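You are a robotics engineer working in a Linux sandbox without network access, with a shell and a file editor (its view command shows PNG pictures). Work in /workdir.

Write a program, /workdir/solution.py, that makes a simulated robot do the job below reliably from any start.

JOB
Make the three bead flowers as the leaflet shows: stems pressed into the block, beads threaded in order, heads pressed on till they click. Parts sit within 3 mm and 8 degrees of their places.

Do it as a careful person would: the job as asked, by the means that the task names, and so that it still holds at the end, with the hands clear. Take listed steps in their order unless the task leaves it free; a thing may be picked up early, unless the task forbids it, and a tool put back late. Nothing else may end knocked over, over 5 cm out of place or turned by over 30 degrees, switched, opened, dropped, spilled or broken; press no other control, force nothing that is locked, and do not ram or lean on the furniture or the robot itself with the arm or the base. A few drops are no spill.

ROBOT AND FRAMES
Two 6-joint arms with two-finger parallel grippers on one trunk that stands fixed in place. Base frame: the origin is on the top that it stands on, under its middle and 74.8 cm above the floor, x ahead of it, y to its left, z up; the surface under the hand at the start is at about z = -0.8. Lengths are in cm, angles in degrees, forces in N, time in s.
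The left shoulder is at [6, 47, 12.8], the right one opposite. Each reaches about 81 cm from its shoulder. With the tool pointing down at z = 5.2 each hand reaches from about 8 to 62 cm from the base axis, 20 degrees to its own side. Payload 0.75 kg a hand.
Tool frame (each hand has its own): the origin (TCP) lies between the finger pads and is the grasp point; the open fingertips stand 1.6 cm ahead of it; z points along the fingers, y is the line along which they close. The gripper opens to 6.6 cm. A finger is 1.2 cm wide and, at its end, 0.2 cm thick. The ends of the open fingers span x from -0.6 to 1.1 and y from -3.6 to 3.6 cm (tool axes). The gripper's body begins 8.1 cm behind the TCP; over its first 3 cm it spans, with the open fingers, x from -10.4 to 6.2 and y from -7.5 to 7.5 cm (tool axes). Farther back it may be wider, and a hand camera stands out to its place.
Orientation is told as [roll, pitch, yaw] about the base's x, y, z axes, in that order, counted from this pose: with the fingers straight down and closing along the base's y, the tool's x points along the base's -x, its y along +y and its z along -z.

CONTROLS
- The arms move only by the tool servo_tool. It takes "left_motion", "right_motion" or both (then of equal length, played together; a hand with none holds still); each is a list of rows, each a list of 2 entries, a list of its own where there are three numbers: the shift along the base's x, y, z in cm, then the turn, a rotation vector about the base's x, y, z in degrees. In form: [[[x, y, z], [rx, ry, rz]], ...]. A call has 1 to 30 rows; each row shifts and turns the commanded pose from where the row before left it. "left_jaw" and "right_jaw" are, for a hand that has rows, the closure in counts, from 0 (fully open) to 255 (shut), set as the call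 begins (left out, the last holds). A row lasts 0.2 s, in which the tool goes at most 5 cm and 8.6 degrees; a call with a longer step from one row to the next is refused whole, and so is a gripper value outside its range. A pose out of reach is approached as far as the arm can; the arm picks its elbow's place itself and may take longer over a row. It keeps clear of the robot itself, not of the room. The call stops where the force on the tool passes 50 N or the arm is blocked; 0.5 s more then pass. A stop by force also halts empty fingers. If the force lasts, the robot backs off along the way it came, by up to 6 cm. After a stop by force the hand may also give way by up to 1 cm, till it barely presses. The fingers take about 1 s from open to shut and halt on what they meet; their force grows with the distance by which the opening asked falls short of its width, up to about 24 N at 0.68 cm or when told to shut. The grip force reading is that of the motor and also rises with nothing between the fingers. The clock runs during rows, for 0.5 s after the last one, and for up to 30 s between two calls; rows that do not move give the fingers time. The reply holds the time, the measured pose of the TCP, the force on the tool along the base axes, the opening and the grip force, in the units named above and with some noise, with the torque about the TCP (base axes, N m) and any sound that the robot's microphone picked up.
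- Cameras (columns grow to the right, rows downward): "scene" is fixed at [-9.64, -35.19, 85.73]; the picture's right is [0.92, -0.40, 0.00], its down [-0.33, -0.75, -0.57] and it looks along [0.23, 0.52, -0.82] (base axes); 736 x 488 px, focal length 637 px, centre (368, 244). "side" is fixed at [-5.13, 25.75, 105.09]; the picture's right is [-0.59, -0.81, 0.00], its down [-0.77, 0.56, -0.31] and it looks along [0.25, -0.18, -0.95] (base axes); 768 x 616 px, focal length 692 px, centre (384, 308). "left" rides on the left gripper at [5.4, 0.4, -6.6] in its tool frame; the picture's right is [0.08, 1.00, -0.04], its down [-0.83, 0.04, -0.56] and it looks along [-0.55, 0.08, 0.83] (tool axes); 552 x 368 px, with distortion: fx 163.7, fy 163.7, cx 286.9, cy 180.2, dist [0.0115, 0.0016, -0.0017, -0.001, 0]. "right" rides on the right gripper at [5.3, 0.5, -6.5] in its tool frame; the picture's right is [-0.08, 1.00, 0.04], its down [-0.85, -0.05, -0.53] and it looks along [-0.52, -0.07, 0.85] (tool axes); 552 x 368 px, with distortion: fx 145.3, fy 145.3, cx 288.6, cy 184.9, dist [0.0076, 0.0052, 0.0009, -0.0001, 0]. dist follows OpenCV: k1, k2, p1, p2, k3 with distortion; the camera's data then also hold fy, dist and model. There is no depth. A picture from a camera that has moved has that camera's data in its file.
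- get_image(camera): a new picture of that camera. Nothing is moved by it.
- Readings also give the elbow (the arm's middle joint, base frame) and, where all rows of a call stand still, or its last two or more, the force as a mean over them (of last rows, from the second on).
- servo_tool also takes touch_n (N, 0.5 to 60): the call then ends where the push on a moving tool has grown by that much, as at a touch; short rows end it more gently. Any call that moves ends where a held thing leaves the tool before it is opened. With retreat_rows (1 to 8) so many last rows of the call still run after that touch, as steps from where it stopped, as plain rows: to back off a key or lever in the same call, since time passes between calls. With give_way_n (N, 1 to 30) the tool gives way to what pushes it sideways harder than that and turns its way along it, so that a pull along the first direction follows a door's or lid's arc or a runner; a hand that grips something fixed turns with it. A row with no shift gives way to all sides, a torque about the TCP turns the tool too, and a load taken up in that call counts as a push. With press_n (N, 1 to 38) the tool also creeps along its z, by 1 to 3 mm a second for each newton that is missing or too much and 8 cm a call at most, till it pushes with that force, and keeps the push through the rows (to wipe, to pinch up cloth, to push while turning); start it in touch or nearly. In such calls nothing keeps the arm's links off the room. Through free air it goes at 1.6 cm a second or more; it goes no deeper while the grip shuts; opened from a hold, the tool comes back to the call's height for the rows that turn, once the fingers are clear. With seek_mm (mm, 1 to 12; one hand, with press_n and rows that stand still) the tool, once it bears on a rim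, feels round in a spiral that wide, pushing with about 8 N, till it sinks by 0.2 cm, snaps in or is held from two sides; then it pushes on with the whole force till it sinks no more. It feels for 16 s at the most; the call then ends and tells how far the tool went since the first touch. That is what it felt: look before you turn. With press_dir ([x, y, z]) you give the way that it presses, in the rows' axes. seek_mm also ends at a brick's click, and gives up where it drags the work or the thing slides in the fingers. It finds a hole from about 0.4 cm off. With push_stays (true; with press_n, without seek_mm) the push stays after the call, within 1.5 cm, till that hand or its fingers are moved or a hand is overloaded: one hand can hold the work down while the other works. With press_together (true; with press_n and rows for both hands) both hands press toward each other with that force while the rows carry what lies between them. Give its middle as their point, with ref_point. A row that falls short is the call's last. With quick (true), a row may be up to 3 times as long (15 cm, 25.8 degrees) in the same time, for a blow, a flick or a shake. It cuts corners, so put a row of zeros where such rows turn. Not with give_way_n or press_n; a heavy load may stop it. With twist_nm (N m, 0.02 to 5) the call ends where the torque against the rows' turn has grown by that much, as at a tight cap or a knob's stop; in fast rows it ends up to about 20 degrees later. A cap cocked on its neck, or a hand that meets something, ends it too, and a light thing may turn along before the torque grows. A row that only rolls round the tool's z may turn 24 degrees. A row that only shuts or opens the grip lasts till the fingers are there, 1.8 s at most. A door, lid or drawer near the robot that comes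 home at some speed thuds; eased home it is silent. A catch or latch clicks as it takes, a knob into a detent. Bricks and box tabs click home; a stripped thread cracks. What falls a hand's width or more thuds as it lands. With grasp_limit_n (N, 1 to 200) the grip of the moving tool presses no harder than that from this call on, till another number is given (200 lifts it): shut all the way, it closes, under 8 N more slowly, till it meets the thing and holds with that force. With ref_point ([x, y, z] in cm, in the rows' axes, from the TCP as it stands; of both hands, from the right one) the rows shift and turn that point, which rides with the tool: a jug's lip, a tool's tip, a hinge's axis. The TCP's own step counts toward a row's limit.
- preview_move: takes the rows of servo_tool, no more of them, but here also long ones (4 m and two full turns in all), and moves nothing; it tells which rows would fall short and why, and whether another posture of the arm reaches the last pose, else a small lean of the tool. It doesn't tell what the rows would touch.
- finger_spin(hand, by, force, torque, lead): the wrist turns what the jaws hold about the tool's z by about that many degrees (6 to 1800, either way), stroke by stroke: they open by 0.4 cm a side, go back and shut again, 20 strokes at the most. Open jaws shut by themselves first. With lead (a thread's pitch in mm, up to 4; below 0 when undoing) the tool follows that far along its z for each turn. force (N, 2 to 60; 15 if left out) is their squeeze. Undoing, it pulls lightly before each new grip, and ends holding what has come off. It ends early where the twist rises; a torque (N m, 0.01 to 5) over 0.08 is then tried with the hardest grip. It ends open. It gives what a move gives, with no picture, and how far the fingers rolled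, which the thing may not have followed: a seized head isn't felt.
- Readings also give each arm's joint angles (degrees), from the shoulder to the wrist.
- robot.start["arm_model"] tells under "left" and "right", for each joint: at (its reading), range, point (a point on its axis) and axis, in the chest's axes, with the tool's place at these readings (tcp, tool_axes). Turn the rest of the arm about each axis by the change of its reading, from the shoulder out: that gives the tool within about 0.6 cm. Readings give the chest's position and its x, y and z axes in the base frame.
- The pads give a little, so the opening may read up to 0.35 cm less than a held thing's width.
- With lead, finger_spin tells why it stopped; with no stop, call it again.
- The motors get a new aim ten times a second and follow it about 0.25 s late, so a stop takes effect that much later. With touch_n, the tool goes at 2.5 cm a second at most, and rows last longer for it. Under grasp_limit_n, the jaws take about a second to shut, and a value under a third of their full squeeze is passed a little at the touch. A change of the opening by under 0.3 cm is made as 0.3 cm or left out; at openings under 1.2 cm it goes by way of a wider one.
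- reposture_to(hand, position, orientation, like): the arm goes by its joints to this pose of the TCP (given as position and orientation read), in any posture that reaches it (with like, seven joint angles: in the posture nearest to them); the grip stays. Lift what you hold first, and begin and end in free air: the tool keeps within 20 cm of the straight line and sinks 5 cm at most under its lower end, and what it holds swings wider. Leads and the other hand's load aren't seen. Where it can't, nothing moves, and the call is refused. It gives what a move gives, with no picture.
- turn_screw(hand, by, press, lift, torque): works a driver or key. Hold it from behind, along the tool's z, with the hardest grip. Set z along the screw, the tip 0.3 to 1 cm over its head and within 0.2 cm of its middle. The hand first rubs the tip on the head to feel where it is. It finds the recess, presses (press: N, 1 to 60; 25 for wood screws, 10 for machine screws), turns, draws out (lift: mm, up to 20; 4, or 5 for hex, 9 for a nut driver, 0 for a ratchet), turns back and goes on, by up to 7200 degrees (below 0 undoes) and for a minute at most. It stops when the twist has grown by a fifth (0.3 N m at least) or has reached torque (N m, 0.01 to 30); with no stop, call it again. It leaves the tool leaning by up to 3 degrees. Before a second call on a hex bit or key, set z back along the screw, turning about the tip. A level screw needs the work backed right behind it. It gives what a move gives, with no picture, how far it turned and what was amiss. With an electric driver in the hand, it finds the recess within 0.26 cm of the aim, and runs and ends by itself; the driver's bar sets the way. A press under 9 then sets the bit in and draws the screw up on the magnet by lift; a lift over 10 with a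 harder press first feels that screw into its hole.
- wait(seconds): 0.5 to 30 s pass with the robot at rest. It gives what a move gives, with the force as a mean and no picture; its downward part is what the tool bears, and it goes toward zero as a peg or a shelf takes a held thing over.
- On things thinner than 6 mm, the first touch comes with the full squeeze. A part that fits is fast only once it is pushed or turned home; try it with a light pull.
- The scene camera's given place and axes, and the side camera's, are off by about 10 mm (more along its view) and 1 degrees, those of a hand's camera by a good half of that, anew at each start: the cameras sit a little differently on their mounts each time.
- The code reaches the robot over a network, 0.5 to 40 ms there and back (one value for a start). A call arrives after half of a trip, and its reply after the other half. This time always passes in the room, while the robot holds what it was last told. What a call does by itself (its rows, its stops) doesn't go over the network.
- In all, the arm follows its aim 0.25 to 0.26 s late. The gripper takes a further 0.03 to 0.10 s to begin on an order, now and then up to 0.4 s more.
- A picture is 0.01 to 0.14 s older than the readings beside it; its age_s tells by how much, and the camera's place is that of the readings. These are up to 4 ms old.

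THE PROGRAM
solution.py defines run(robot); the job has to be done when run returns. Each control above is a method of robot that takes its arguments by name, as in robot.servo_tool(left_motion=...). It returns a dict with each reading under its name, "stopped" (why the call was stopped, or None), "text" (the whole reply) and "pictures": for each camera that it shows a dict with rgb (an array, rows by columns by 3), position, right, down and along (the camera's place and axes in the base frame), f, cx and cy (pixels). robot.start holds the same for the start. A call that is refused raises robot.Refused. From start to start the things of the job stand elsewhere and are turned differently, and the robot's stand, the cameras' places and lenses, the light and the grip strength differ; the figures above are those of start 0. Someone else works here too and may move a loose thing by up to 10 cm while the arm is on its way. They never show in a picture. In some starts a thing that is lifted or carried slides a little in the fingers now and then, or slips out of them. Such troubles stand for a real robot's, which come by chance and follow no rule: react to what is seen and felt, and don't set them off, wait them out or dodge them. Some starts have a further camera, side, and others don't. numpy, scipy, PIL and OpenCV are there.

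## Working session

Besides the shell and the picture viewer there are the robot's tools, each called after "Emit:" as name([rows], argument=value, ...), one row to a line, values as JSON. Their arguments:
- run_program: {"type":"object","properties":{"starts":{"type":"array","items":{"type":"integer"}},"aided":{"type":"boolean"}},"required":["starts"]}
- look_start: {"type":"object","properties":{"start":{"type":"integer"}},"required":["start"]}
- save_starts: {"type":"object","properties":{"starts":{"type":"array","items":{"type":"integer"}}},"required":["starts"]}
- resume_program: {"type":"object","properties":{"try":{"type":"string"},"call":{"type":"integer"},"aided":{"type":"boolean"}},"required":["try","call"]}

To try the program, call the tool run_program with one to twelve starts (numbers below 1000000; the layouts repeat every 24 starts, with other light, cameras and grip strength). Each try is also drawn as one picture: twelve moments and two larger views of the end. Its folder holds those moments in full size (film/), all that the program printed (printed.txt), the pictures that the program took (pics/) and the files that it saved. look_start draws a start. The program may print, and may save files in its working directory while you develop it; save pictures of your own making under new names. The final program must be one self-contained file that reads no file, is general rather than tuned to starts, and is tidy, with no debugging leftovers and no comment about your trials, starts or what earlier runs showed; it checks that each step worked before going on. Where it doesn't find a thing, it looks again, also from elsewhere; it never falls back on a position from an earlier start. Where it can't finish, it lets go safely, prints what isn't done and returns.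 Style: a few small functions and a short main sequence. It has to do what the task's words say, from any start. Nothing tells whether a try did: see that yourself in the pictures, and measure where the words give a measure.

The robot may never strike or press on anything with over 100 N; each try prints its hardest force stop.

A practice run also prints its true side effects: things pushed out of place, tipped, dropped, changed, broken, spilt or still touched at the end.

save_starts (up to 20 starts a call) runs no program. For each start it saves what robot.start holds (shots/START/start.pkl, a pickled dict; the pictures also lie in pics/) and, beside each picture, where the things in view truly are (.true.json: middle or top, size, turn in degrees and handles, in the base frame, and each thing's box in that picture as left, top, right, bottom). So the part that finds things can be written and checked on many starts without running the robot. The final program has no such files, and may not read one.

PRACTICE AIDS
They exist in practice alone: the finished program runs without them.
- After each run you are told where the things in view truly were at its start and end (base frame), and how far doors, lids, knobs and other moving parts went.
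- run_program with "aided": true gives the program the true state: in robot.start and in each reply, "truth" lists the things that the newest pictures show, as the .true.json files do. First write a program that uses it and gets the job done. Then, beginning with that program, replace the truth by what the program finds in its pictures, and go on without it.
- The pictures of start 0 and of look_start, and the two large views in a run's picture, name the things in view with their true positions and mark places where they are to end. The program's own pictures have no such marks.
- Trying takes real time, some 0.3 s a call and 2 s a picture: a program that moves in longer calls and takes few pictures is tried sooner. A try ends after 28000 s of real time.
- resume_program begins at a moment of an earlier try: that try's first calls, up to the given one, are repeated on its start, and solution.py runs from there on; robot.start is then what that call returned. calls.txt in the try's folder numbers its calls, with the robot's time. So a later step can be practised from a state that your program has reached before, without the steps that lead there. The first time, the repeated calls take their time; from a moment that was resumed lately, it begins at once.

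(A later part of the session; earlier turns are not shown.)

```bash
cd /workdir && wc -l src/*.py exp/*.py && cat src/a_arm.py
```

```text
  279 src/a_arm.py
  191 src/b_view.py
   79 src/c_cal.py
  113 src/d_parts.py
  124 src/e_survey.py
  174 src/f_scene.py
   68 exp/ba.py
   55 exp/base.py
   81 exp/cal.py
   27 exp/dev.py
   27 exp/e_common.py
   35 exp/fingerfit.py
   43 exp/fit.py
   49 exp/off.py
   18 exp/old.py
   18 exp/shape1.py
   21 exp/stiff.py
   12 exp/x.py
 1414 total
"""Builds the three bead flowers. Lengths are in cm, angles in degrees, forces in N."""
import itertools
import time
from dataclasses import dataclass, field, replace

import cv2
import numpy as np
from scipy import ndimage
from scipy.optimize import least_squares, linear_sum_assignment
from scipy.spatial import ConvexHull
from scipy.spatial.transform import Rotation

X, Y, Z = np.eye(3)
DOWN = np.diag([-1.0, 1.0, -1.0])


class Failed(Exception):
    """A step did not work out."""


# ---------------------------------------------------------------- geometry

def norm(v):
    return np.linalg.norm(v, axis=-1)


def unit(v):
    return v / np.maximum(norm(v), 1e-9)[..., None]


def flat(v):
    return v * [1, 1, 0]


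def turn(vector):
    """Rotation matrix of a rotation vector."""
    return cv2.Rodrigues(np.radians(vector))[0]


def turn_between(start, end):
    return Rotation.from_matrix(end @ start.T).as_rotvec(degrees=True)


def angle(a, b):
    return np.degrees(np.arctan2(norm(np.cross(a, b)), np.sum(a * b, axis=-1)))


def swing(a, b):
    """The smallest rotation that takes direction a to direction b."""
    return turn(unit(np.cross(a, b)) * angle(a, b))


def heading(v):
    return np.degrees(np.arctan2(v[1], v[0]))


def wrap(degrees, period=360):
    return (degrees + period / 2) % period - period / 2


def circle(count):
    t = np.linspace(0, 2 * np.pi, count, endpoint=False)
    return np.c_[np.cos(t), np.sin(t), 0 * t]


def lattice(*axes):
    return np.stack(np.meshgrid(*axes, indexing="ij"), -1).reshape(-1, len(axes)).astype(float)


def damped_solve(matrix, target, damping=0.06):
    return np.linalg.solve(matrix.T @ matrix + damping**2 * np.eye(matrix.shape[1]), matrix.T @ target)


@dataclass
class Pose:
    p: np.ndarray
    R: np.ndarray = field(default_factory=lambda: np.eye(3))

    def __call__(self, points):
        return self.p + np.asarray(points) @ self.R.T

    def __mul__(self, other):
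        return Pose(self(other.p), self.R @ other.R)

    def __add__(self, shift):
        return Pose(self.p + shift, self.R)

    @property
    def inv(self):
        return Pose(-self.p @ self.R, self.R.T)

    @property
    def axis(self):
        return self.R[:, 2]

    def towards(self, other, share):
        return Pose(self.p + share * (other.p - self.p), turn(share * turn_between(self.R, other.R)) @ self.R)


@dataclass(eq=False)
class Solid:
    """A box whose upright edges may be rounded."""
    pose: Pose
    half: np.ndarray
    rounding: float = 0.0

    @property
    def points(self):
        corners = lattice(*[np.linspace(-1, 1, 5)] * 3) * (self.half - self.rounding * (X + Y))
        return self.pose((corners[:, None] + self.rounding * circle(8)).reshape(-1, 3))

    def distance(self, points):
        x, y, z = np.moveaxis(abs((points - self.pose.p) @ self.pose.R) - self.half, -1, 0)
        return corner_distance(corner_distance(x + self.rounding, y + self.rounding) - self.rounding, z)


def corner_distance(a, b):
    return np.hypot(np.maximum(a, 0), np.maximum(b, 0)) + np.minimum(np.maximum(a, b), 0)


# ---------------------------------------------------------------- arms

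UPPER_ARM, FOREARM, HAND = np.array([5.955, 0, 30]), 30.0, 19.98
FULL_GAP, FINGERTIP = 6.6, 1.6
JOINTS = [0, 1, 3, 4, 5, 6]
STIFFNESS = np.radians([43, 265, 227, 78, 37, 10]) * 100   # N cm for each degree
FRICTION = np.array([0.35, 0.45, 0.3, 0.05, 0.1, 0.1])     # degrees by which a joint trails its aim
SAG, SAG_PER_CM = np.array([0, 0, 0.25, 0, 0.15, 0]), np.array([0, 0.025, 0, 0, 0, 0])
ROW_LIMITS, SINK_STEP = np.array([4.5, 8.3]), 0.4


class Arm:
    """One arm. Poses are true poses: the calibrated joint offsets are taken into account."""

    def __init__(self, robot, side):
        model = robot.start["arm_model"][side]
        self.robot, self.side = robot, side
        self.sign = model["axis"][0][2]
        self.shoulder = np.add(model["point"][1], robot.start["chest position"])
        self.limits = np.array(model["range"])[JOINTS]
        self.offsets, self.balance = np.zeros(6), np.ones(3)
        self.read(robot.start)
        self.forget_aim()
        self.mount = self.told_mount = self.pose.inv * camera_pose(robot.start["pictures"][side])

    def links(self, q):
        """Frames at the shoulder, the elbow, the wrist and the TCP."""
        upper = Pose(self.shoulder, turn(Z * self.sign * q[0]) @ turn(Y * q[1]))
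        fore = upper * Pose(UPPER_ARM, turn(Y * q[2]))
        wrist = fore * Pose(Z * FOREARM, turn(Z * self.sign * q[3]) @ turn(Y * q[4]))
        return upper, fore, wrist, wrist * Pose(Z * HAND, turn(Z * self.sign * q[5]))

    def tool(self, q):
        return self.links(q)[3]

    def jacobian(self, q):
        """Shift and turn of the tool for one degree of each joint."""
        upper, fore, wrist, tool = self.links(q)
        axes = np.array([self.sign * Z, upper.R[:, 1], fore.R[:, 1],
                         self.sign * fore.axis, wrist.R[:, 1], self.sign * tool.axis])
        levers = tool.p - np.array([upper.p, upper.p, fore.p, wrist.p, wrist.p, wrist.p])
        return np.c_[np.radians(np.cross(axes, levers)), axes].T

    def joints_for(self, pose, spare=1.0):
        """Joint angles for a tool pose, or None where it is out of reach."""
        reach = pose.p - HAND * pose.axis - self.shoulder
        span, upper = norm(reach), norm(UPPER_ARM)
        if not 8 < span < upper + FOREARM - 0.5 - 0.1 * spare:
            return None
        lean = angle(reach, Z) - np.degrees(np.arccos((span**2 + upper**2 - FOREARM**2) / (2 * span * upper)))
        fore = angle(reach, Z) + np.degrees(np.arccos((span**2 + FOREARM**2 - upper**2) / (2 * span * FOREARM)))
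        lean -= angle(UPPER_ARM, Z)
        w = (turn(Z * heading(reach)) @ turn(Y * fore)).T @ pose.R
        q = np.array([self.sign * heading(reach), lean, fore - lean, self.sign * heading(w[:, 2]),
                      angle(w[:, 2], Z), self.sign * heading([-w[2, 0], w[2, 1]])])
        inside = np.all((q - self.offsets > self.limits[:, 0] + spare) & (q - self.offsets < self.limits[:, 1] - spare))
        return q if inside and q[4] > 8 + spare and abs(q[3]) < 110 else None

    @property
    def joints(self):
        return self.q + self.offsets

    @property
    def pose(self):
        return self.tool(self.joints)

    def sharpened(self, q, told):
        """Rounded joint readings, made finer by the reading of the tool's pose."""
        rough, weights = self.tool(q), np.repeat([20.0, 3.0], 3)
        miss = np.r_[told.p - rough.p, turn_between(rough.R, told.R)]
        return q + damped_solve(self.jacobian(q) * weights[:, None], miss * weights, 1)

    def read(self, reply):
        def get(name):
            return np.array(reply[f"{self.side}_{name}"])
        told = Pose(get("position"), Rotation.from_euler("xyz", get("orientation"), degrees=True).as_matrix() @ DOWN)
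        self.q = self.sharpened(get("joint angles")[JOINTS], told)
        self.gap, self.push, self.heard = float(get("finger_gap")), get("ft_force")[2], str(reply.get("heard"))

    def forget_aim(self):
        self.aim, self.goal, self.way, self.lead = self.q, self.joints, np.zeros(6), np.zeros(6)

    def sync(self):
        """Makes the pose that the motors aim at equal to the present one, and thereby known."""
        pose = self.tool(self.q)
        self.forget_aim()
        self.read(self.robot.reposture_to(
            hand=self.side, position=pose.p.tolist(), like=np.insert(self.q, 2, 0).tolist(),
            orientation=Rotation.from_matrix(pose.R @ DOWN).as_euler("xyz", degrees=True).tolist()))

    def rows_to(self, q):
        """Rows that turn the joints evenly to q, aiming beyond it by their friction and sag."""
        self.way = np.clip(self.way + (q - self.goal) / 0.04, -1, 1)
        sag = SAG + SAG_PER_CM * norm(flat(self.links(q)[2].p - self.shoulder))
        start, self.aim, self.goal = self.aim, q - self.offsets + self.lead + FRICTION * self.way - sag, q
        count = 1
        while True:
            poses = [self.tool(between) for between in np.linspace(start, self.aim, count + 1)]
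            rows = np.array([[b.p - a.p, turn_between(a.R, b.R)] for a, b in zip(poses, poses[1:])])
            load = np.max(norm(rows) / ROW_LIMITS)
            if load <= 1:
                return rows.tolist()
            count = int(np.ceil(count * load))

    def play(self, path, gap=None):
        """Sends the joints through a list of postures; gap sets the opening of the fingers first."""
        jaw = {} if gap is None else {f"{self.side}_jaw": int(np.clip(255 * (1 - gap / FULL_GAP), 0, 255))}
        rows = [row for q in path for row in self.rows_to(q)]
        for first in range(0, len(rows), 30):
            reply = self.robot.servo_tool(**{f"{self.side}_motion": rows[first:first + 30]}, **jaw)
            self.read(reply)
            if reply["stopped"]:
                self.forget_aim()
                raise Failed(reply["stopped"])

    def grip(self, gap):
        self.play([self.goal] * 3, gap)

    def postures(self, start, end, step):
        """Joint angles along a straight line of the tool; None for those out of reach."""
        count = int(max(norm(end.p - start.p), norm(turn_between(start.R, end.R)) / 2) / step) + 1
        return [self.joints_for(start.towards(end, (i + 1) / count), 0) for i in range(count)]

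    def line(self, pose, step=3.0, gap=None):
        path = self.postures(self.tool(self.goal), pose, step)
        if any(q is None for q in path):
            raise Failed(f"out of the {self.side} arm's reach")
        self.play(path, gap)

    def steer(self, point, gain=0.7):
        """Learns by how much a point of the tool misses its place. The wrist, which sticks least, mends it sideways."""
        pose, jacobian = self.pose, self.jacobian(self.joints)
        miss = np.clip(self.tool(self.goal)(point) - pose(point), -0.7, 0.7) * gain
        moves = jacobian[:3] + np.cross(np.radians(jacobian[3:].T), pose.R @ point).T
        self.lead = self.lead + damped_solve(jacobian, [0, 0, 0.7 * miss[2], 0, 0, 0])
        self.lead[3:5] += damped_solve(moves[:2, 3:5], miss[:2])

    def sink(self, pose, point=np.zeros(3), steps=4):
        """Comes down onto a pose in short steps, so that no joint sticks or reverses, and steers on the way."""
        self.line(pose + steps * SINK_STEP * Z, 2)
        for left in range(steps - 1, -1, -1):
            self.steer(point)
            self.line(pose + left * SINK_STEP * Z)

    def press(self, pose, force):
        """Bends the soft joints just so far that the tool at this pose pushes straight down with that force."""
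        q = self.joints_for(pose, 0)
        q = q + np.degrees(self.jacobian(q)[2] * -force) / STIFFNESS
        self.play(np.linspace(self.goal, q, 3)[1:])


def tool_pose(position, yaw, tilt):
    """The tool with its camera looking towards the yaw and its fingers tilted that way from straight down."""
    return Pose(np.array(position, float), turn(Z * yaw) @ turn(-Y * tilt) @ DOWN)


def camera_pose(picture):
    axes = np.stack([picture[name] for name in ("right", "down", "along")], 1)
    return Pose(np.array(picture["position"], float), Rotation.from_matrix(axes).as_matrix())
```

```bash
cd /workdir && cat src/b_view.py src/c_cal.py
```

```text
# ---------------------------------------------------------------- pictures

CHROMA_AXES = unit(np.array([[1, -1, 0], [1, 1, -2]])).T.astype(np.float32)
FINGER_GREY = np.array([1.09, 1.0, 0.93])
# Hue, usual saturation and hue tolerance in log-chroma space.
COLOURS = {"green": (146, 0.42, 45), "teal": (-151, 0.45, 35), "blue": (-112, 0.45, 35), "purple": (-55, 0.38, 38),
           "pink": (-4, 0.24, 45), "red": (28, 0.85, 30), "orange": (59, 0.7, 35), "yellow": (85, 0.85, 28),
           "brown": (50, 0.45, 40), "wood": (65, 0.4, 60)}


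class View:
    """A hand camera's picture and the place that it was taken from."""

    def __init__(self, picture, arm):
        self.rgb, self.arm, self.gap = picture["rgb"], arm, arm.gap
        self.size = np.array(self.rgb.shape[1::-1])
        self.focal = np.array([picture["f"], picture.get("fy", picture["f"])])
        self.middle = np.array([picture["cx"], picture["cy"]]) - 0.5
        self.dist = np.array(picture.get("dist", np.zeros(5)))
        self.q = arm.sharpened(arm.q, camera_pose(picture) * arm.told_mount.inv)
        self.follow_arm()

    def follow_arm(self):
        """Applies the arm's calibration to the camera's place and colours, and masks the fingers."""
        self.tool = self.arm.tool(self.q + self.arm.offsets)
        self.pose = self.tool * self.arm.mount
        self.colours = np.minimum(self.rgb * self.arm.balance, 255).astype(np.float32)
        self.hidden = np.zeros(self.rgb.shape[:2], np.uint8)
        for piece in finger_pieces(self.gap):
            self.hide(self.tool(piece))

    def hide(self, points):
        """Masks a convex thing."""
        points = points[(points - self.pose.p) @ self.pose.axis > 0.2]
        if len(points):
            pixels = self.project(points).astype(np.float32)
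            cv2.fillConvexPoly(self.hidden, np.round(8 * cv2.convexHull(pixels)).astype(np.int32), 1, shift=3)

    def project(self, points):
        local = (np.asarray(points) - self.pose.p) @ self.pose.R
        xy = local[..., :2] / np.maximum(local[..., 2:], 0.2)
        k1, k2, p1, p2 = self.dist[:4]
        x, y = np.clip(xy[..., 0], -3, 3), np.clip(xy[..., 1], -3, 3)
        r2 = np.minimum(x * x + y * y, 1.1 * np.sum((self.size / 2 / self.focal) ** 2))
        skew = np.stack([2 * p1 * x * y + p2 * (r2 + 2 * x * x), p1 * (r2 + 2 * y * y) + 2 * p2 * x * y], -1)
        return (xy * (1 + k1 * r2 + k2 * r2 * r2)[..., None] + skew) * self.focal + self.middle

    def local_rays(self, pixels):
        matrix = np.r_[np.c_[np.diag(self.focal), self.middle], [Z]]
        xy = cv2.undistortPoints(np.array(pixels, float).reshape(-1, 1, 2), matrix, self.dist)[:, 0]
        return unit(np.c_[xy, np.ones(len(xy))])

    def shows(self, pixels):
        return sample(self.hidden, pixels, outside=1) == 0

    def zoom(self, points):
        """Pixels for each cm at these points."""
        return self.focal[0] / norm(points - self.pose.p)


def look(arm):
    """Takes a picture once the hand has come to rest."""
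    time.sleep(0.4)
    return View(arm.robot.get_image(camera=arm.side)["pictures"][arm.side], arm)


def finger_pieces(gap):
    """Convex pieces of both fingers in the tool frame."""
    sections = [(1.6, -0.2, 0.9, 0.2), (-1.5, -0.9, 1.6, 1.4), (-3.6, -2.0, 2.2, 2.6), (-6.8, -2.4, 2.2, 2.6)]
    return [np.array([[x, side * (gap / 2 + y), z] for z, *xs, thick in pair for x in xs for y in (0, thick)])
            for side in (-1, 1) for pair in zip(sections, sections[1:])]


def sample(image, pixels, outside=0):
    """Interpolated image values at an array of pixel positions."""
    shape = pixels.shape[:-1]
    where = pixels.astype(np.float32).reshape(-1, shape[-1] if shape else 1, 2)
    values = cv2.remap(image, where, None, cv2.INTER_LINEAR, borderValue=outside)
    return values.reshape(shape + image.shape[2:])


def logs(rgb):
    return np.log(rgb + 8)


def likeness(rgb, colour):
    """How well pixels match a colour: 0 is not at all, 1 is fully."""
    chroma = logs(rgb) @ CHROMA_AXES
    if colour == "white":
        return np.clip(1.4 - norm(chroma) / 0.16, 0, 1)
    hue, saturation, tolerance = COLOURS[colour]
    along, across = np.moveaxis(chroma @ turn(Z * hue)[:2, :2].astype(np.float32), -1, 0)
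    off = np.degrees(np.arctan2(across, along)) / tolerance
    return np.clip(along / saturation, 0, 1.2) * np.clip(1 - off**2, 0, 1)


# ---------------------------------------------------------------- fitting outlines

@dataclass
class Piece:
    """A convex piece of a thing. A mark lies on the other pieces and faces one way; a hole is a colourless mark."""
    points: np.ndarray
    colour: str = None
    faces: np.ndarray = None


def trace(view, pieces):
    """For each visible (pose, piece): its index, points along its outline, their pixels and outward normals."""
    loops = []
    for index, (pose, piece) in enumerate(pieces):
        if piece.faces is None or angle(pose.R @ piece.faces, view.pose.p - pose(piece.points[0])) < 72:
            pixels = view.project(pose(piece.points))
            loop = cv2.convexHull(pixels.astype(np.float32), returnPoints=False)[:, 0]
            steps = np.diff(pixels[np.r_[loop, loop[0]]], axis=0)
            loops.append((index, pose, piece, loop, pixels[loop], norm(steps), unit(steps)[:, ::-1] * [1, -1]))
    for index, pose, piece, loop, _, lengths, normals in loops:
        way = np.r_[0, np.cumsum(lengths)]
        spots = np.linspace(0, way[-1], int(np.clip(way[-1] / 2, 14, 160)), endpoint=False)
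        points = np.stack([np.interp(spots, way, column) for column in piece.points[np.r_[loop, loop[0]]].T], 1)
        pixels = view.project(pose(points))
        normals = normals[np.minimum(np.searchsorted(way, spots, "right"), len(loop)) - 1]
        seen = view.shows(pixels + 1.5 * normals)
        for other, _, cover, _, corners, _, sides in loops:
            if other != index and cover.faces is None and piece.faces is None:
                seen &= np.max((pixels + normals) @ sides.T - np.sum(corners * sides, 1), 1) > 0
        if seen.sum() >= 3:
            yield index, points[seen], pixels[seen], normals[seen]


def edges(view, pixels, normals, colour, reach):
    """Distance along each normal to the likeliest edge of a piece, and that edge's strength from 0 to 1."""
    steps = np.arange(-round(2 * reach) - 6, round(2 * reach) + 7) / 2
    lines = pixels[:, None] + normals[:, None] * steps[:, None]
    beside = normals[:, None, ::-1] * [0.8, -0.8]
    profile = sum(sample(view.colours, lines + k * beside) for k in (-1, 0, 1)) / 3
    slope = ndimage.gaussian_filter1d(profile, 1.3, axis=1, order=1)
    steep = np.hypot(slope.mean(2), 1.5 * norm(slope @ CHROMA_AXES))
    profile = ndimage.uniform_filter1d(profile, 3, axis=1)
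    change = np.roll(logs(profile), -3, 1) - np.roll(logs(profile), 3, 1)
    if colour is None:
        strength = change.mean(2)
    else:
        like = likeness(profile, colour)
        inside, outside = np.roll(like, 3, 1), np.roll(like, -3, 1)
        contrast = np.hypot(change.mean(2), norm(change @ CHROMA_AXES)) * (1.5 if colour == "white" else 0.7)
        strength = np.maximum(inside - outside, 0) + inside * contrast
    peak = (steep >= np.roll(steep, 1, 1)) & (steep > np.roll(steep, -1, 1)) & (abs(steps) <= reach)
    strength = np.tanh(np.maximum(strength, 0) / 0.4) * peak * view.shows(lines)
    rows, best = np.arange(len(pixels)), np.argmax(strength * np.exp(-(steps / reach) ** 2), 1)
    a, b, c = steep[rows, best - 1], steep[rows, best], steep[rows, best + 1]
    return steps[best] + np.clip(0.25 * (a - c) / np.minimum(a - 2 * b + c, -1e-6), -0.3, 0.3), strength[rows, best]


def fit(views, model, spread, reach=0.5):
    """Fits outlines to the edges in some views.

    model(x, view) lists (pose, piece) pairs for the unknowns x, which are expected within spread of zero.
    Returns x and, for each piece, how many of its outline's points lie on an edge and how many are in sight.
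    """
    spread = np.array(spread, float)
    x = np.zeros(len(spread))
    counts = np.zeros((2, len(model(x, None))))
    for shrink in (1, 1, 0.7, 0.45, 0.25, 0.1, 0.1):
        rows = []
        for view in views:
            pieces, nudged = model(x, view), [model(x + nudge, view) for nudge in np.diag(0.01 * spread)]
            for index, points, pixels, normals in trace(view, pieces):
                span = np.clip(shrink * reach * view.zoom(pieces[index][0](points.mean(0))), 1.5, 40)
                moved = view.project([other[index][0](points) for other in nudged])
                rows.append((100 * np.sum((moved - pixels) * normals, 2).T,
                             *edges(view, pixels, normals, pieces[index][1].colour, span),
                             np.full(len(points), span), np.full(len(points), index)))
        if not rows:
            return x, 0 * counts
        slopes, misses, strengths, reaches, owners = map(np.concatenate, zip(*rows))
        step, weights = np.zeros(len(x)), strengths / reaches
        for _ in range(4):
            step = np.linalg.lstsq(np.r_[slopes * weights[:, None], np.eye(len(x))],
                                   np.r_[misses * weights, -x / spread], rcond=None)[0]
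            weights = strengths / reaches / np.sqrt(1 + (4 * (misses - slopes @ step) / reaches) ** 2)
        x = x + step * spread
        hits = (abs(misses - slopes @ step) < 1.1) * np.minimum(2 * strengths, 1)
        counts = np.array([np.bincount(owners, w, counts.shape[1]) for w in (hits, None)], float)
    return x, counts


def lathe(profile, count=24):
    """Points of a solid of revolution with the given (radius, height) profile."""
    return np.concatenate([radius * circle(count) + height * Z for radius, height in profile])


# ---------------------------------------------------------------- calibration

class Matches:
    """Spots that show in two pictures each: the two views and the two rays in their cameras' axes."""

    def __init__(self, views):
        self.views, found = views, []
        features = [self.features(view) for view in views]
        for (i, (rays_i, looks_i)), (j, (rays_j, looks_j)) in itertools.combinations(enumerate(features), 2):
            if min(len(rays_i), len(rays_j)) < 2:
                continue
            apart = np.sqrt(np.maximum(2 - 2 * looks_i @ looks_j.T, 0))
            best, two = apart.argmin(1), np.partition(apart, 1, axis=1)
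            sure = (two[:, 0] < 0.75 * two[:, 1]) & (apart.argmin(0)[best] == np.arange(len(best)))
            found += [((i, j), (rays_i[k], rays_j[best[k]])) for k in np.flatnonzero(sure)]
        self.pairs, self.rays = map(np.array, zip(*found))

    @staticmethod
    def features(view):
        sift = cv2.SIFT_create(contrastThreshold=0.015, enable_precise_upscale=True)
        spots, looks = sift.detectAndCompute(cv2.cvtColor(view.rgb, cv2.COLOR_RGB2GRAY),
                                             1 - cv2.dilate(view.hidden, np.ones((11, 11))))
        small = [i for i, spot in enumerate(spots) if spot.size < 12]
        if not small:
            return [], []
        return view.local_rays([spots[i].pt for i in small]), np.sqrt(looks / looks.sum(1, keepdims=True))[small]

    def lines(self, cameras):
        origins = np.array([camera.p for camera in cameras])[self.pairs]
        rays = np.einsum("nkij,nkj->nki", np.array([camera.R for camera in cameras])[self.pairs], self.rays)
        return origins[:, 0], origins[:, 1], rays[:, 0], rays[:, 1]

    def misses(self, cameras):
        """Angles by which the two rays of each match pass each other."""
        a, b, u, v = self.lines(cameras)
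        base = unit(a - b)
        return np.degrees(np.sum(np.cross(u, v) * base, 1) / np.hypot(norm(np.cross(u, base)), norm(np.cross(v, base))))

    def points(self):
        """The places of the spots whose rays meet clearly."""
        cameras = [view.pose for view in self.views]
        a, b, u, v = self.lines(cameras)
        normal = np.cross(u, v)
        depth = np.sum(np.cross(b - a, v) * normal, 1) / np.sum(normal * normal, 1)
        return (a + depth[:, None] * u)[(abs(self.misses(cameras)) < 0.15) & (norm(normal) > 0.15) & (depth > 10)]


def calibrate(arms, matches):
    """Finds the joint offsets and camera mounts with which the rays of all matches meet."""
    spread = np.tile(np.repeat([2.0, 1.5, 3.0, 0.5, 0.5], [1, 2, 3, 3, 3]), len(arms))

    def misses(x):
        for arm, own in zip(arms, np.split(x * spread, len(arms))):
            arm.offsets, arm.mount = own[:6], Pose(arm.told_mount.p + own[6:9], turn(own[9:]) @ arm.told_mount.R)
        return matches.misses([view.arm.tool(view.q + view.arm.offsets) * view.arm.mount for view in matches.views])

    x, eye = np.zeros(len(spread)), np.eye(len(spread))
    for scale in (4, 3, 2, 1.2, 0.7, 0.4, 0.25, 0.15, 0.15, 0.15):
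        miss, step = misses(x), np.zeros(len(x))
        slopes = np.stack([(misses(x + 1e-3 * nudge) - miss) / 1e-3 for nudge in eye], 1)
        for _ in range(4):
            weights = 1 / (1 + ((miss + slopes @ step) / scale) ** 2) / scale
            step = -np.linalg.lstsq(np.r_[slopes * weights[:, None], eye], np.r_[miss * weights, x], rcond=None)[0]
        x = x + step
    if np.sum(abs(misses(x)) < 0.15) < max(100, 0.1 * len(miss)):
        raise Failed("the hand cameras' pictures do not fit together")
    for arm in arms:
        balance_colours(arm, [view for view in matches.views if view.arm is arm])
    for view in matches.views:
        view.follow_arm()


def balance_colours(arm, views):
    """Takes a camera's colour cast from its grey fingers."""
    pixels = np.median([view.rgb[views[0].hidden > 0] for view in views], 0)
    gains = FINGER_GREY / pixels[pixels.sum(1) <= np.percentile(pixels.sum(1), 60)].mean(0)
    arm.balance = gains / gains.min()
```

```bash
cd /workdir && cat src/d_parts.py src/e_survey.py
```

```text
# ---------------------------------------------------------------- the kit

STEMS = {"yellow": (9.07, 3), "green": (13.7, 5), "orange": (12.55, 4)}   # length, and beads that fit on it
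BEADS = {"green": ("round", 3), "purple": ("cube", 2), "teal": ("barrel", 1), "pink": ("round", 2),
         "orange": ("disc", 2), "yellow": ("barrel", 1), "white": ("round", 1)}
BLOCK, RING_SPACING, STEM_DEPTH, HEAD_DEPTH = np.array([22, 8, 3.2]), 7.0, 2.2, 1.2


@dataclass(eq=False)
class Part:
    """A part of the kit. Its frame lies in the middle of its foot, with z up along its hole."""
    sort: str
    colour: str
    pieces: list
    waist: float            # height at which it is gripped
    sides: int = 0          # faces or petals; 0 for a round part
    pose: Pose = None       # None while its place is unknown

    def __post_init__(self):
        self.points = np.concatenate([piece.points for piece in self.pieces])
        self.radius, self.height = norm(flat(self.points)).max(), self.points[:, 2].max()

    def __str__(self):
        return f"{self.colour} {self.sort}"

    @property
    def middle(self):
        return self.pose(self.waist * Z)

    @property
    def upright(self):
        return angle(self.pose.axis, Z) < 20

    @property
    def solid(self):
        half = np.array([self.radius, self.radius, self.height / 2])
        return Solid(self.pose * Pose(half * Z), half, self.radius)

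    def resting(self, place, lean, yaw):
        """The part as it lies with its middle over a place, leaning towards the yaw."""
        rotation = turn(Z * yaw) @ turn(Y * lean) @ turn(Z * 180 / (self.sides or 0.5))
        return self.at(Pose(place - flat(rotation[:, 2]) * self.waist - Z * np.min(self.points @ rotation[2]), rotation))

    def at(self, pose):
        return replace(self, pose=pose)

    def scaled(self, scale):
        pieces = [replace(piece, points=scale * piece.points) for piece in self.pieces]
        return replace(self, pieces=pieces, waist=scale * self.waist)


def bead(colour, form):
    radius, end, half = {"round": (1.2, 0.62, 1.03), "disc": (1.5, 1.4, 0.57), "barrel": (0.98, 0.7, 1.3),
                         "cube": (1.38, 1.38, 1.0)}[form]
    profile = [(np.sqrt(radius**2 - (radius**2 - end**2) * t * t), half * (1 + t)) for t in np.linspace(-1, 1, 7)]
    sides = 4 if form == "cube" else 0
    holes = [Piece(lathe([(0.36, half + way * half)], 16), None, way * Z) for way in (1, -1)]
    return Part("bead", colour, [Piece(lathe(profile, sides or 24), colour)] + holes, half, sides)


def blossom(colour, petals, spread, width, low, high):
    plate = [lathe([(width, low), (width, high)], 16) + spread * way for way in circle(petals)]
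    plate.append(lathe([(spread, low), (spread, high)]))
    eye = lathe([(0.78, high), (0.73, high + 0.28), (0.4, high + 0.43), (0, high + 0.48)])
    pieces = [Piece(points, colour) for points in plate] + [Piece(eye, "yellow", Z), socket()]
    return Part("head", colour, pieces, (low + high) / 2, petals)


def socket():
    return Piece(lathe([(0.98, 0), (0.92, 1.45)]), "green")


def kit(scale):
    cup = lathe([(0.9, 1.45), (1.25, 1.7), (1.53, 2.2), (1.65, 3), (1.56, 3.75), (1.38, 4.62)])
    parts = [Part("stem", colour, [Piece(lathe([(0.29, 0), (0.29, length)], 12), colour)], length - 1.8)
             for colour, (length, _) in STEMS.items()]
    parts += [Part("head", "red", [Piece(cup, "red"), socket()], 3.0),
              blossom("blue", 5, 1.3, 0.97, 1.45, 2.4), blossom("white", 9, 1.77, 0.51, 1.4, 2.25)]
    parts += [bead(colour, form) for colour, (form, count) in BEADS.items() for _ in range(count)]
    return [part.scaled(scale) for part in parts]


def ring(colour, scale):
    """A coloured ring on the block and the hole in it."""
    return [Piece(1.8 * scale * circle(32), colour, Z), Piece(0.33 * scale * circle(16), None, Z)]


def nudged(pose, x, pivot):
    """A pose shifted by x[:3] and turned by x[3:] about a point of its own."""
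    return Pose(pose(pivot) + x[:3], turn(x[3:6]) @ pose.R) * Pose(-pivot)


def share(counts):
    """The share of some outlines that lies on edges."""
    return counts[0].sum() / (counts[1].sum() + 8)


def measure(views, part, reach, rise=0.3, lean=0.5):
    """The pose of a part that lies within reach of where it is thought to be, and how well it shows there."""
    def model(x, _):
        return [(nudged(part.pose, x, part.waist * Z), piece) for piece in part.pieces]
    twist = 15 if part.sides or not part.upright else 0.01
    x, counts = fit(views, model, [reach, reach, rise, lean, lean, twist], reach)
    return nudged(part.pose, x, part.waist * Z), counts


def certainty(part, counts):
    """How well a part shows: the mean share of its outlines of each colour, and of its hole, that lies on edges."""
    colours = np.array([str(piece.colour) for piece in part.pieces])
    groups = [counts[:, colours == colour] for colour in set(colours)]
    return np.mean([share(group) for group in groups if group[1].sum() > 0.08 * counts[1].sum()] or [0])


# ---------------------------------------------------------------- maps of the table

CELL = 0.25


def grid(xs, ys):
    return np.stack(np.meshgrid(np.arange(*xs, CELL), np.arange(*ys, CELL), 0, indexing="ij"), -1)[:, :, 0]


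TABLE = grid((-8, 74), (-32, 72))


def mosaic(views, places, facing=Z, sharpness=6, images=None):
    """The colours at some places, mostly from the views that look straight at them; grey where none does."""
    total, weight = 0 if images else 1e-3, 1e-5
    for view, image in zip(views, images or [view.colours for view in views]):
        pixels = view.project(places)
        clear = sample(cv2.erode(1 - view.hidden, np.ones((9, 9)), borderValue=0), pixels)
        worth = clear * np.maximum(unit(view.pose.p - places) @ facing, 0) ** sharpness
        total, weight = total + sample(image, pixels) * worth[..., None], weight + worth
    return (total / weight[..., None]).astype(np.float32)


def annulus(inner, outer):
    steps = np.arange(-int(outer / CELL), int(outer / CELL) + 1) * CELL
    radii = np.hypot(*np.meshgrid(steps, steps))
    return ((radii >= inner) & (radii <= outer)).astype(np.uint8)


def around(image, inner, outer):
    """The mean of a map over a ring round each cell."""
    return cv2.filter2D(image, -1, annulus(inner, outer) / annulus(inner, outer).sum())


def spot(image, radius, colour):
    """By how much round spots of this radius and colour stand out in a mosaic."""
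    like = likeness(image, colour)
    return np.maximum(around(like, 0, 0.8 * radius) - 0.8 * around(like, 1.3 * radius + 0.1, 1.3 * radius + 0.5), 0)


def hole(image):
    """By how much each cell of a mosaic is darker than all of a small ring round it."""
    light = around(logs(image).mean(2), 0, 0.3)
    return np.tanh(np.maximum(cv2.erode(light, annulus(0.55, 0.76)) - light, 0) / 0.2)


def value_at(image, places):
    return sample(image, (places - TABLE[0, 0])[..., 1::-1] / CELL)


def peaks(score, count):
    """The places and values of a map's highest peaks."""
    tops = (score == cv2.dilate(score, np.ones((11, 11)))) & (score > 0)
    best = np.argsort(-score[tops])[:count]
    return list(zip(TABLE[tops][best], score[tops][best]))


def nearest_views(views, place, count=5):
    """The nearest views of a place, all from one hand."""
    showing = [view for view in views if view.shows(view.project(place + circle(6))).all()]
    showing = sorted(showing, key=lambda view: norm(view.pose.p - place))[:count + 2]
    return max(([view for view in showing if view.arm is other.arm] for other in showing), key=len, default=[])[:count]


# ---------------------------------------------------------------- the leaflet

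def leaflet_plane(points):
    """A frame at the foot of the leaning plane that holds most points: x to the right, y up the sheet."""
    points = points[(points[:, 2] > 3.5) & (norm(points) < 110)]
    a, b, c = points[np.random.default_rng(0).integers(len(points), size=(3, 500))]
    normals = unit(np.cross(b - a, c - a))
    near = abs(normals @ points.T - np.sum(normals * a, 1)[:, None]) < 0.6
    points = points[near[np.argmax(near.sum(1) * (abs(normals[:, 0]) > 0.5))]]
    middle = points[points[:, 1] > -22].mean(0)
    normal = np.linalg.svd(points - middle, full_matrices=False)[2][2]
    normal = -np.sign(normal[0]) * normal
    right = unit(np.cross(Z, normal))
    up = np.cross(normal, right)
    return Pose(middle - up * middle[2] / up[2], np.stack([right, up, normal], 1)), points


class Leaflet:
    """The leaflet seen flat, measured by the brown block drawn on it. sheets are it and the one beside it."""

    def __init__(self, views, points):
        self.pose, points = leaflet_plane(points)
        self.page = grid((-25, 38), (0, 35))
        image = mosaic(views, self.pose(self.page), self.pose.axis, 3)
        paper = np.median(image[norm(self.page - [5, 14, 0]) < 11], 0)
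        self.image = image * paper.mean() / paper
        brown = (likeness(self.image, "brown") > 0.3) & (self.image.mean(2) < 0.75 * paper.mean())
        labels, count = ndimage.label(ndimage.binary_opening(brown & (abs(self.page[..., 1] - 3.5) < 2.5), np.ones((24, 6))))
        if not count:
            raise Failed("the leaflet was not found")
        block = self.page[labels == 1 + np.argmax(np.bincount(labels.ravel())[1:])]
        self.corner, width = np.array([block[:, 0].min(), np.percentile(block[:, 1], 97)]), np.ptp(block[:, 0])
        self.zoom = width / BLOCK[0]
        spans = [self.corner[0] + width * np.array([-0.44, 1.05])]
        beyond = [x for x in self.pose.inv(points)[:, 0] if x > spans[0][1] + 12]
        spans += [(min(beyond) - 4, min(beyond) + 45)] if beyond else []
        self.sheets = [Solid(self.pose * Pose(np.array([(left + right) / 2, 0.52 * width, -8])),
                             np.array([(right - left) / 2, 0.54 * width, 8])) for left, right in spans]

    def read(self, parts):
        """For each stem the beads and the head that the drawing shows on it: the best matching use of all parts."""
        likes = {part.colour: np.sqrt(likeness(self.image, part.colour)) for part in parts}

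        def match(part, column, below):
            height = sum(other.height + 0.12 for other in below) + part.waist + 0.25
            spots = lattice([-0.7, 0, 0.7], np.linspace(-0.6, 0.6, 4) * min(part.waist, 1)) + [4 + 7 * column, height]
            cells = (self.corner + self.zoom * spots - self.page[0, 0, :2]) / CELL
            return sample(likes[part.colour], cells[:, ::-1]).mean()

        beams = [(0, [])]
        for column, (_, count) in enumerate(STEMS.values()):
            for level, sort in enumerate(["bead"] * count + ["head"]):
                beams = [(score + match(part, column, used[len(used) - level:]), used + [part]) for score, used in beams
                         for part in {p.colour: p for p in parts if p.sort == sort and p not in used}.values()]
                beams = sorted(beams, key=lambda beam: -beam[0])[:60]
        order = iter(beams[0][1])
        self.scores = beams[0][0], beams[1][0]  #DEV
        return [[stem] + list(itertools.islice(order, STEMS[stem.colour][1] + 1)) for stem in parts[:3]]
```

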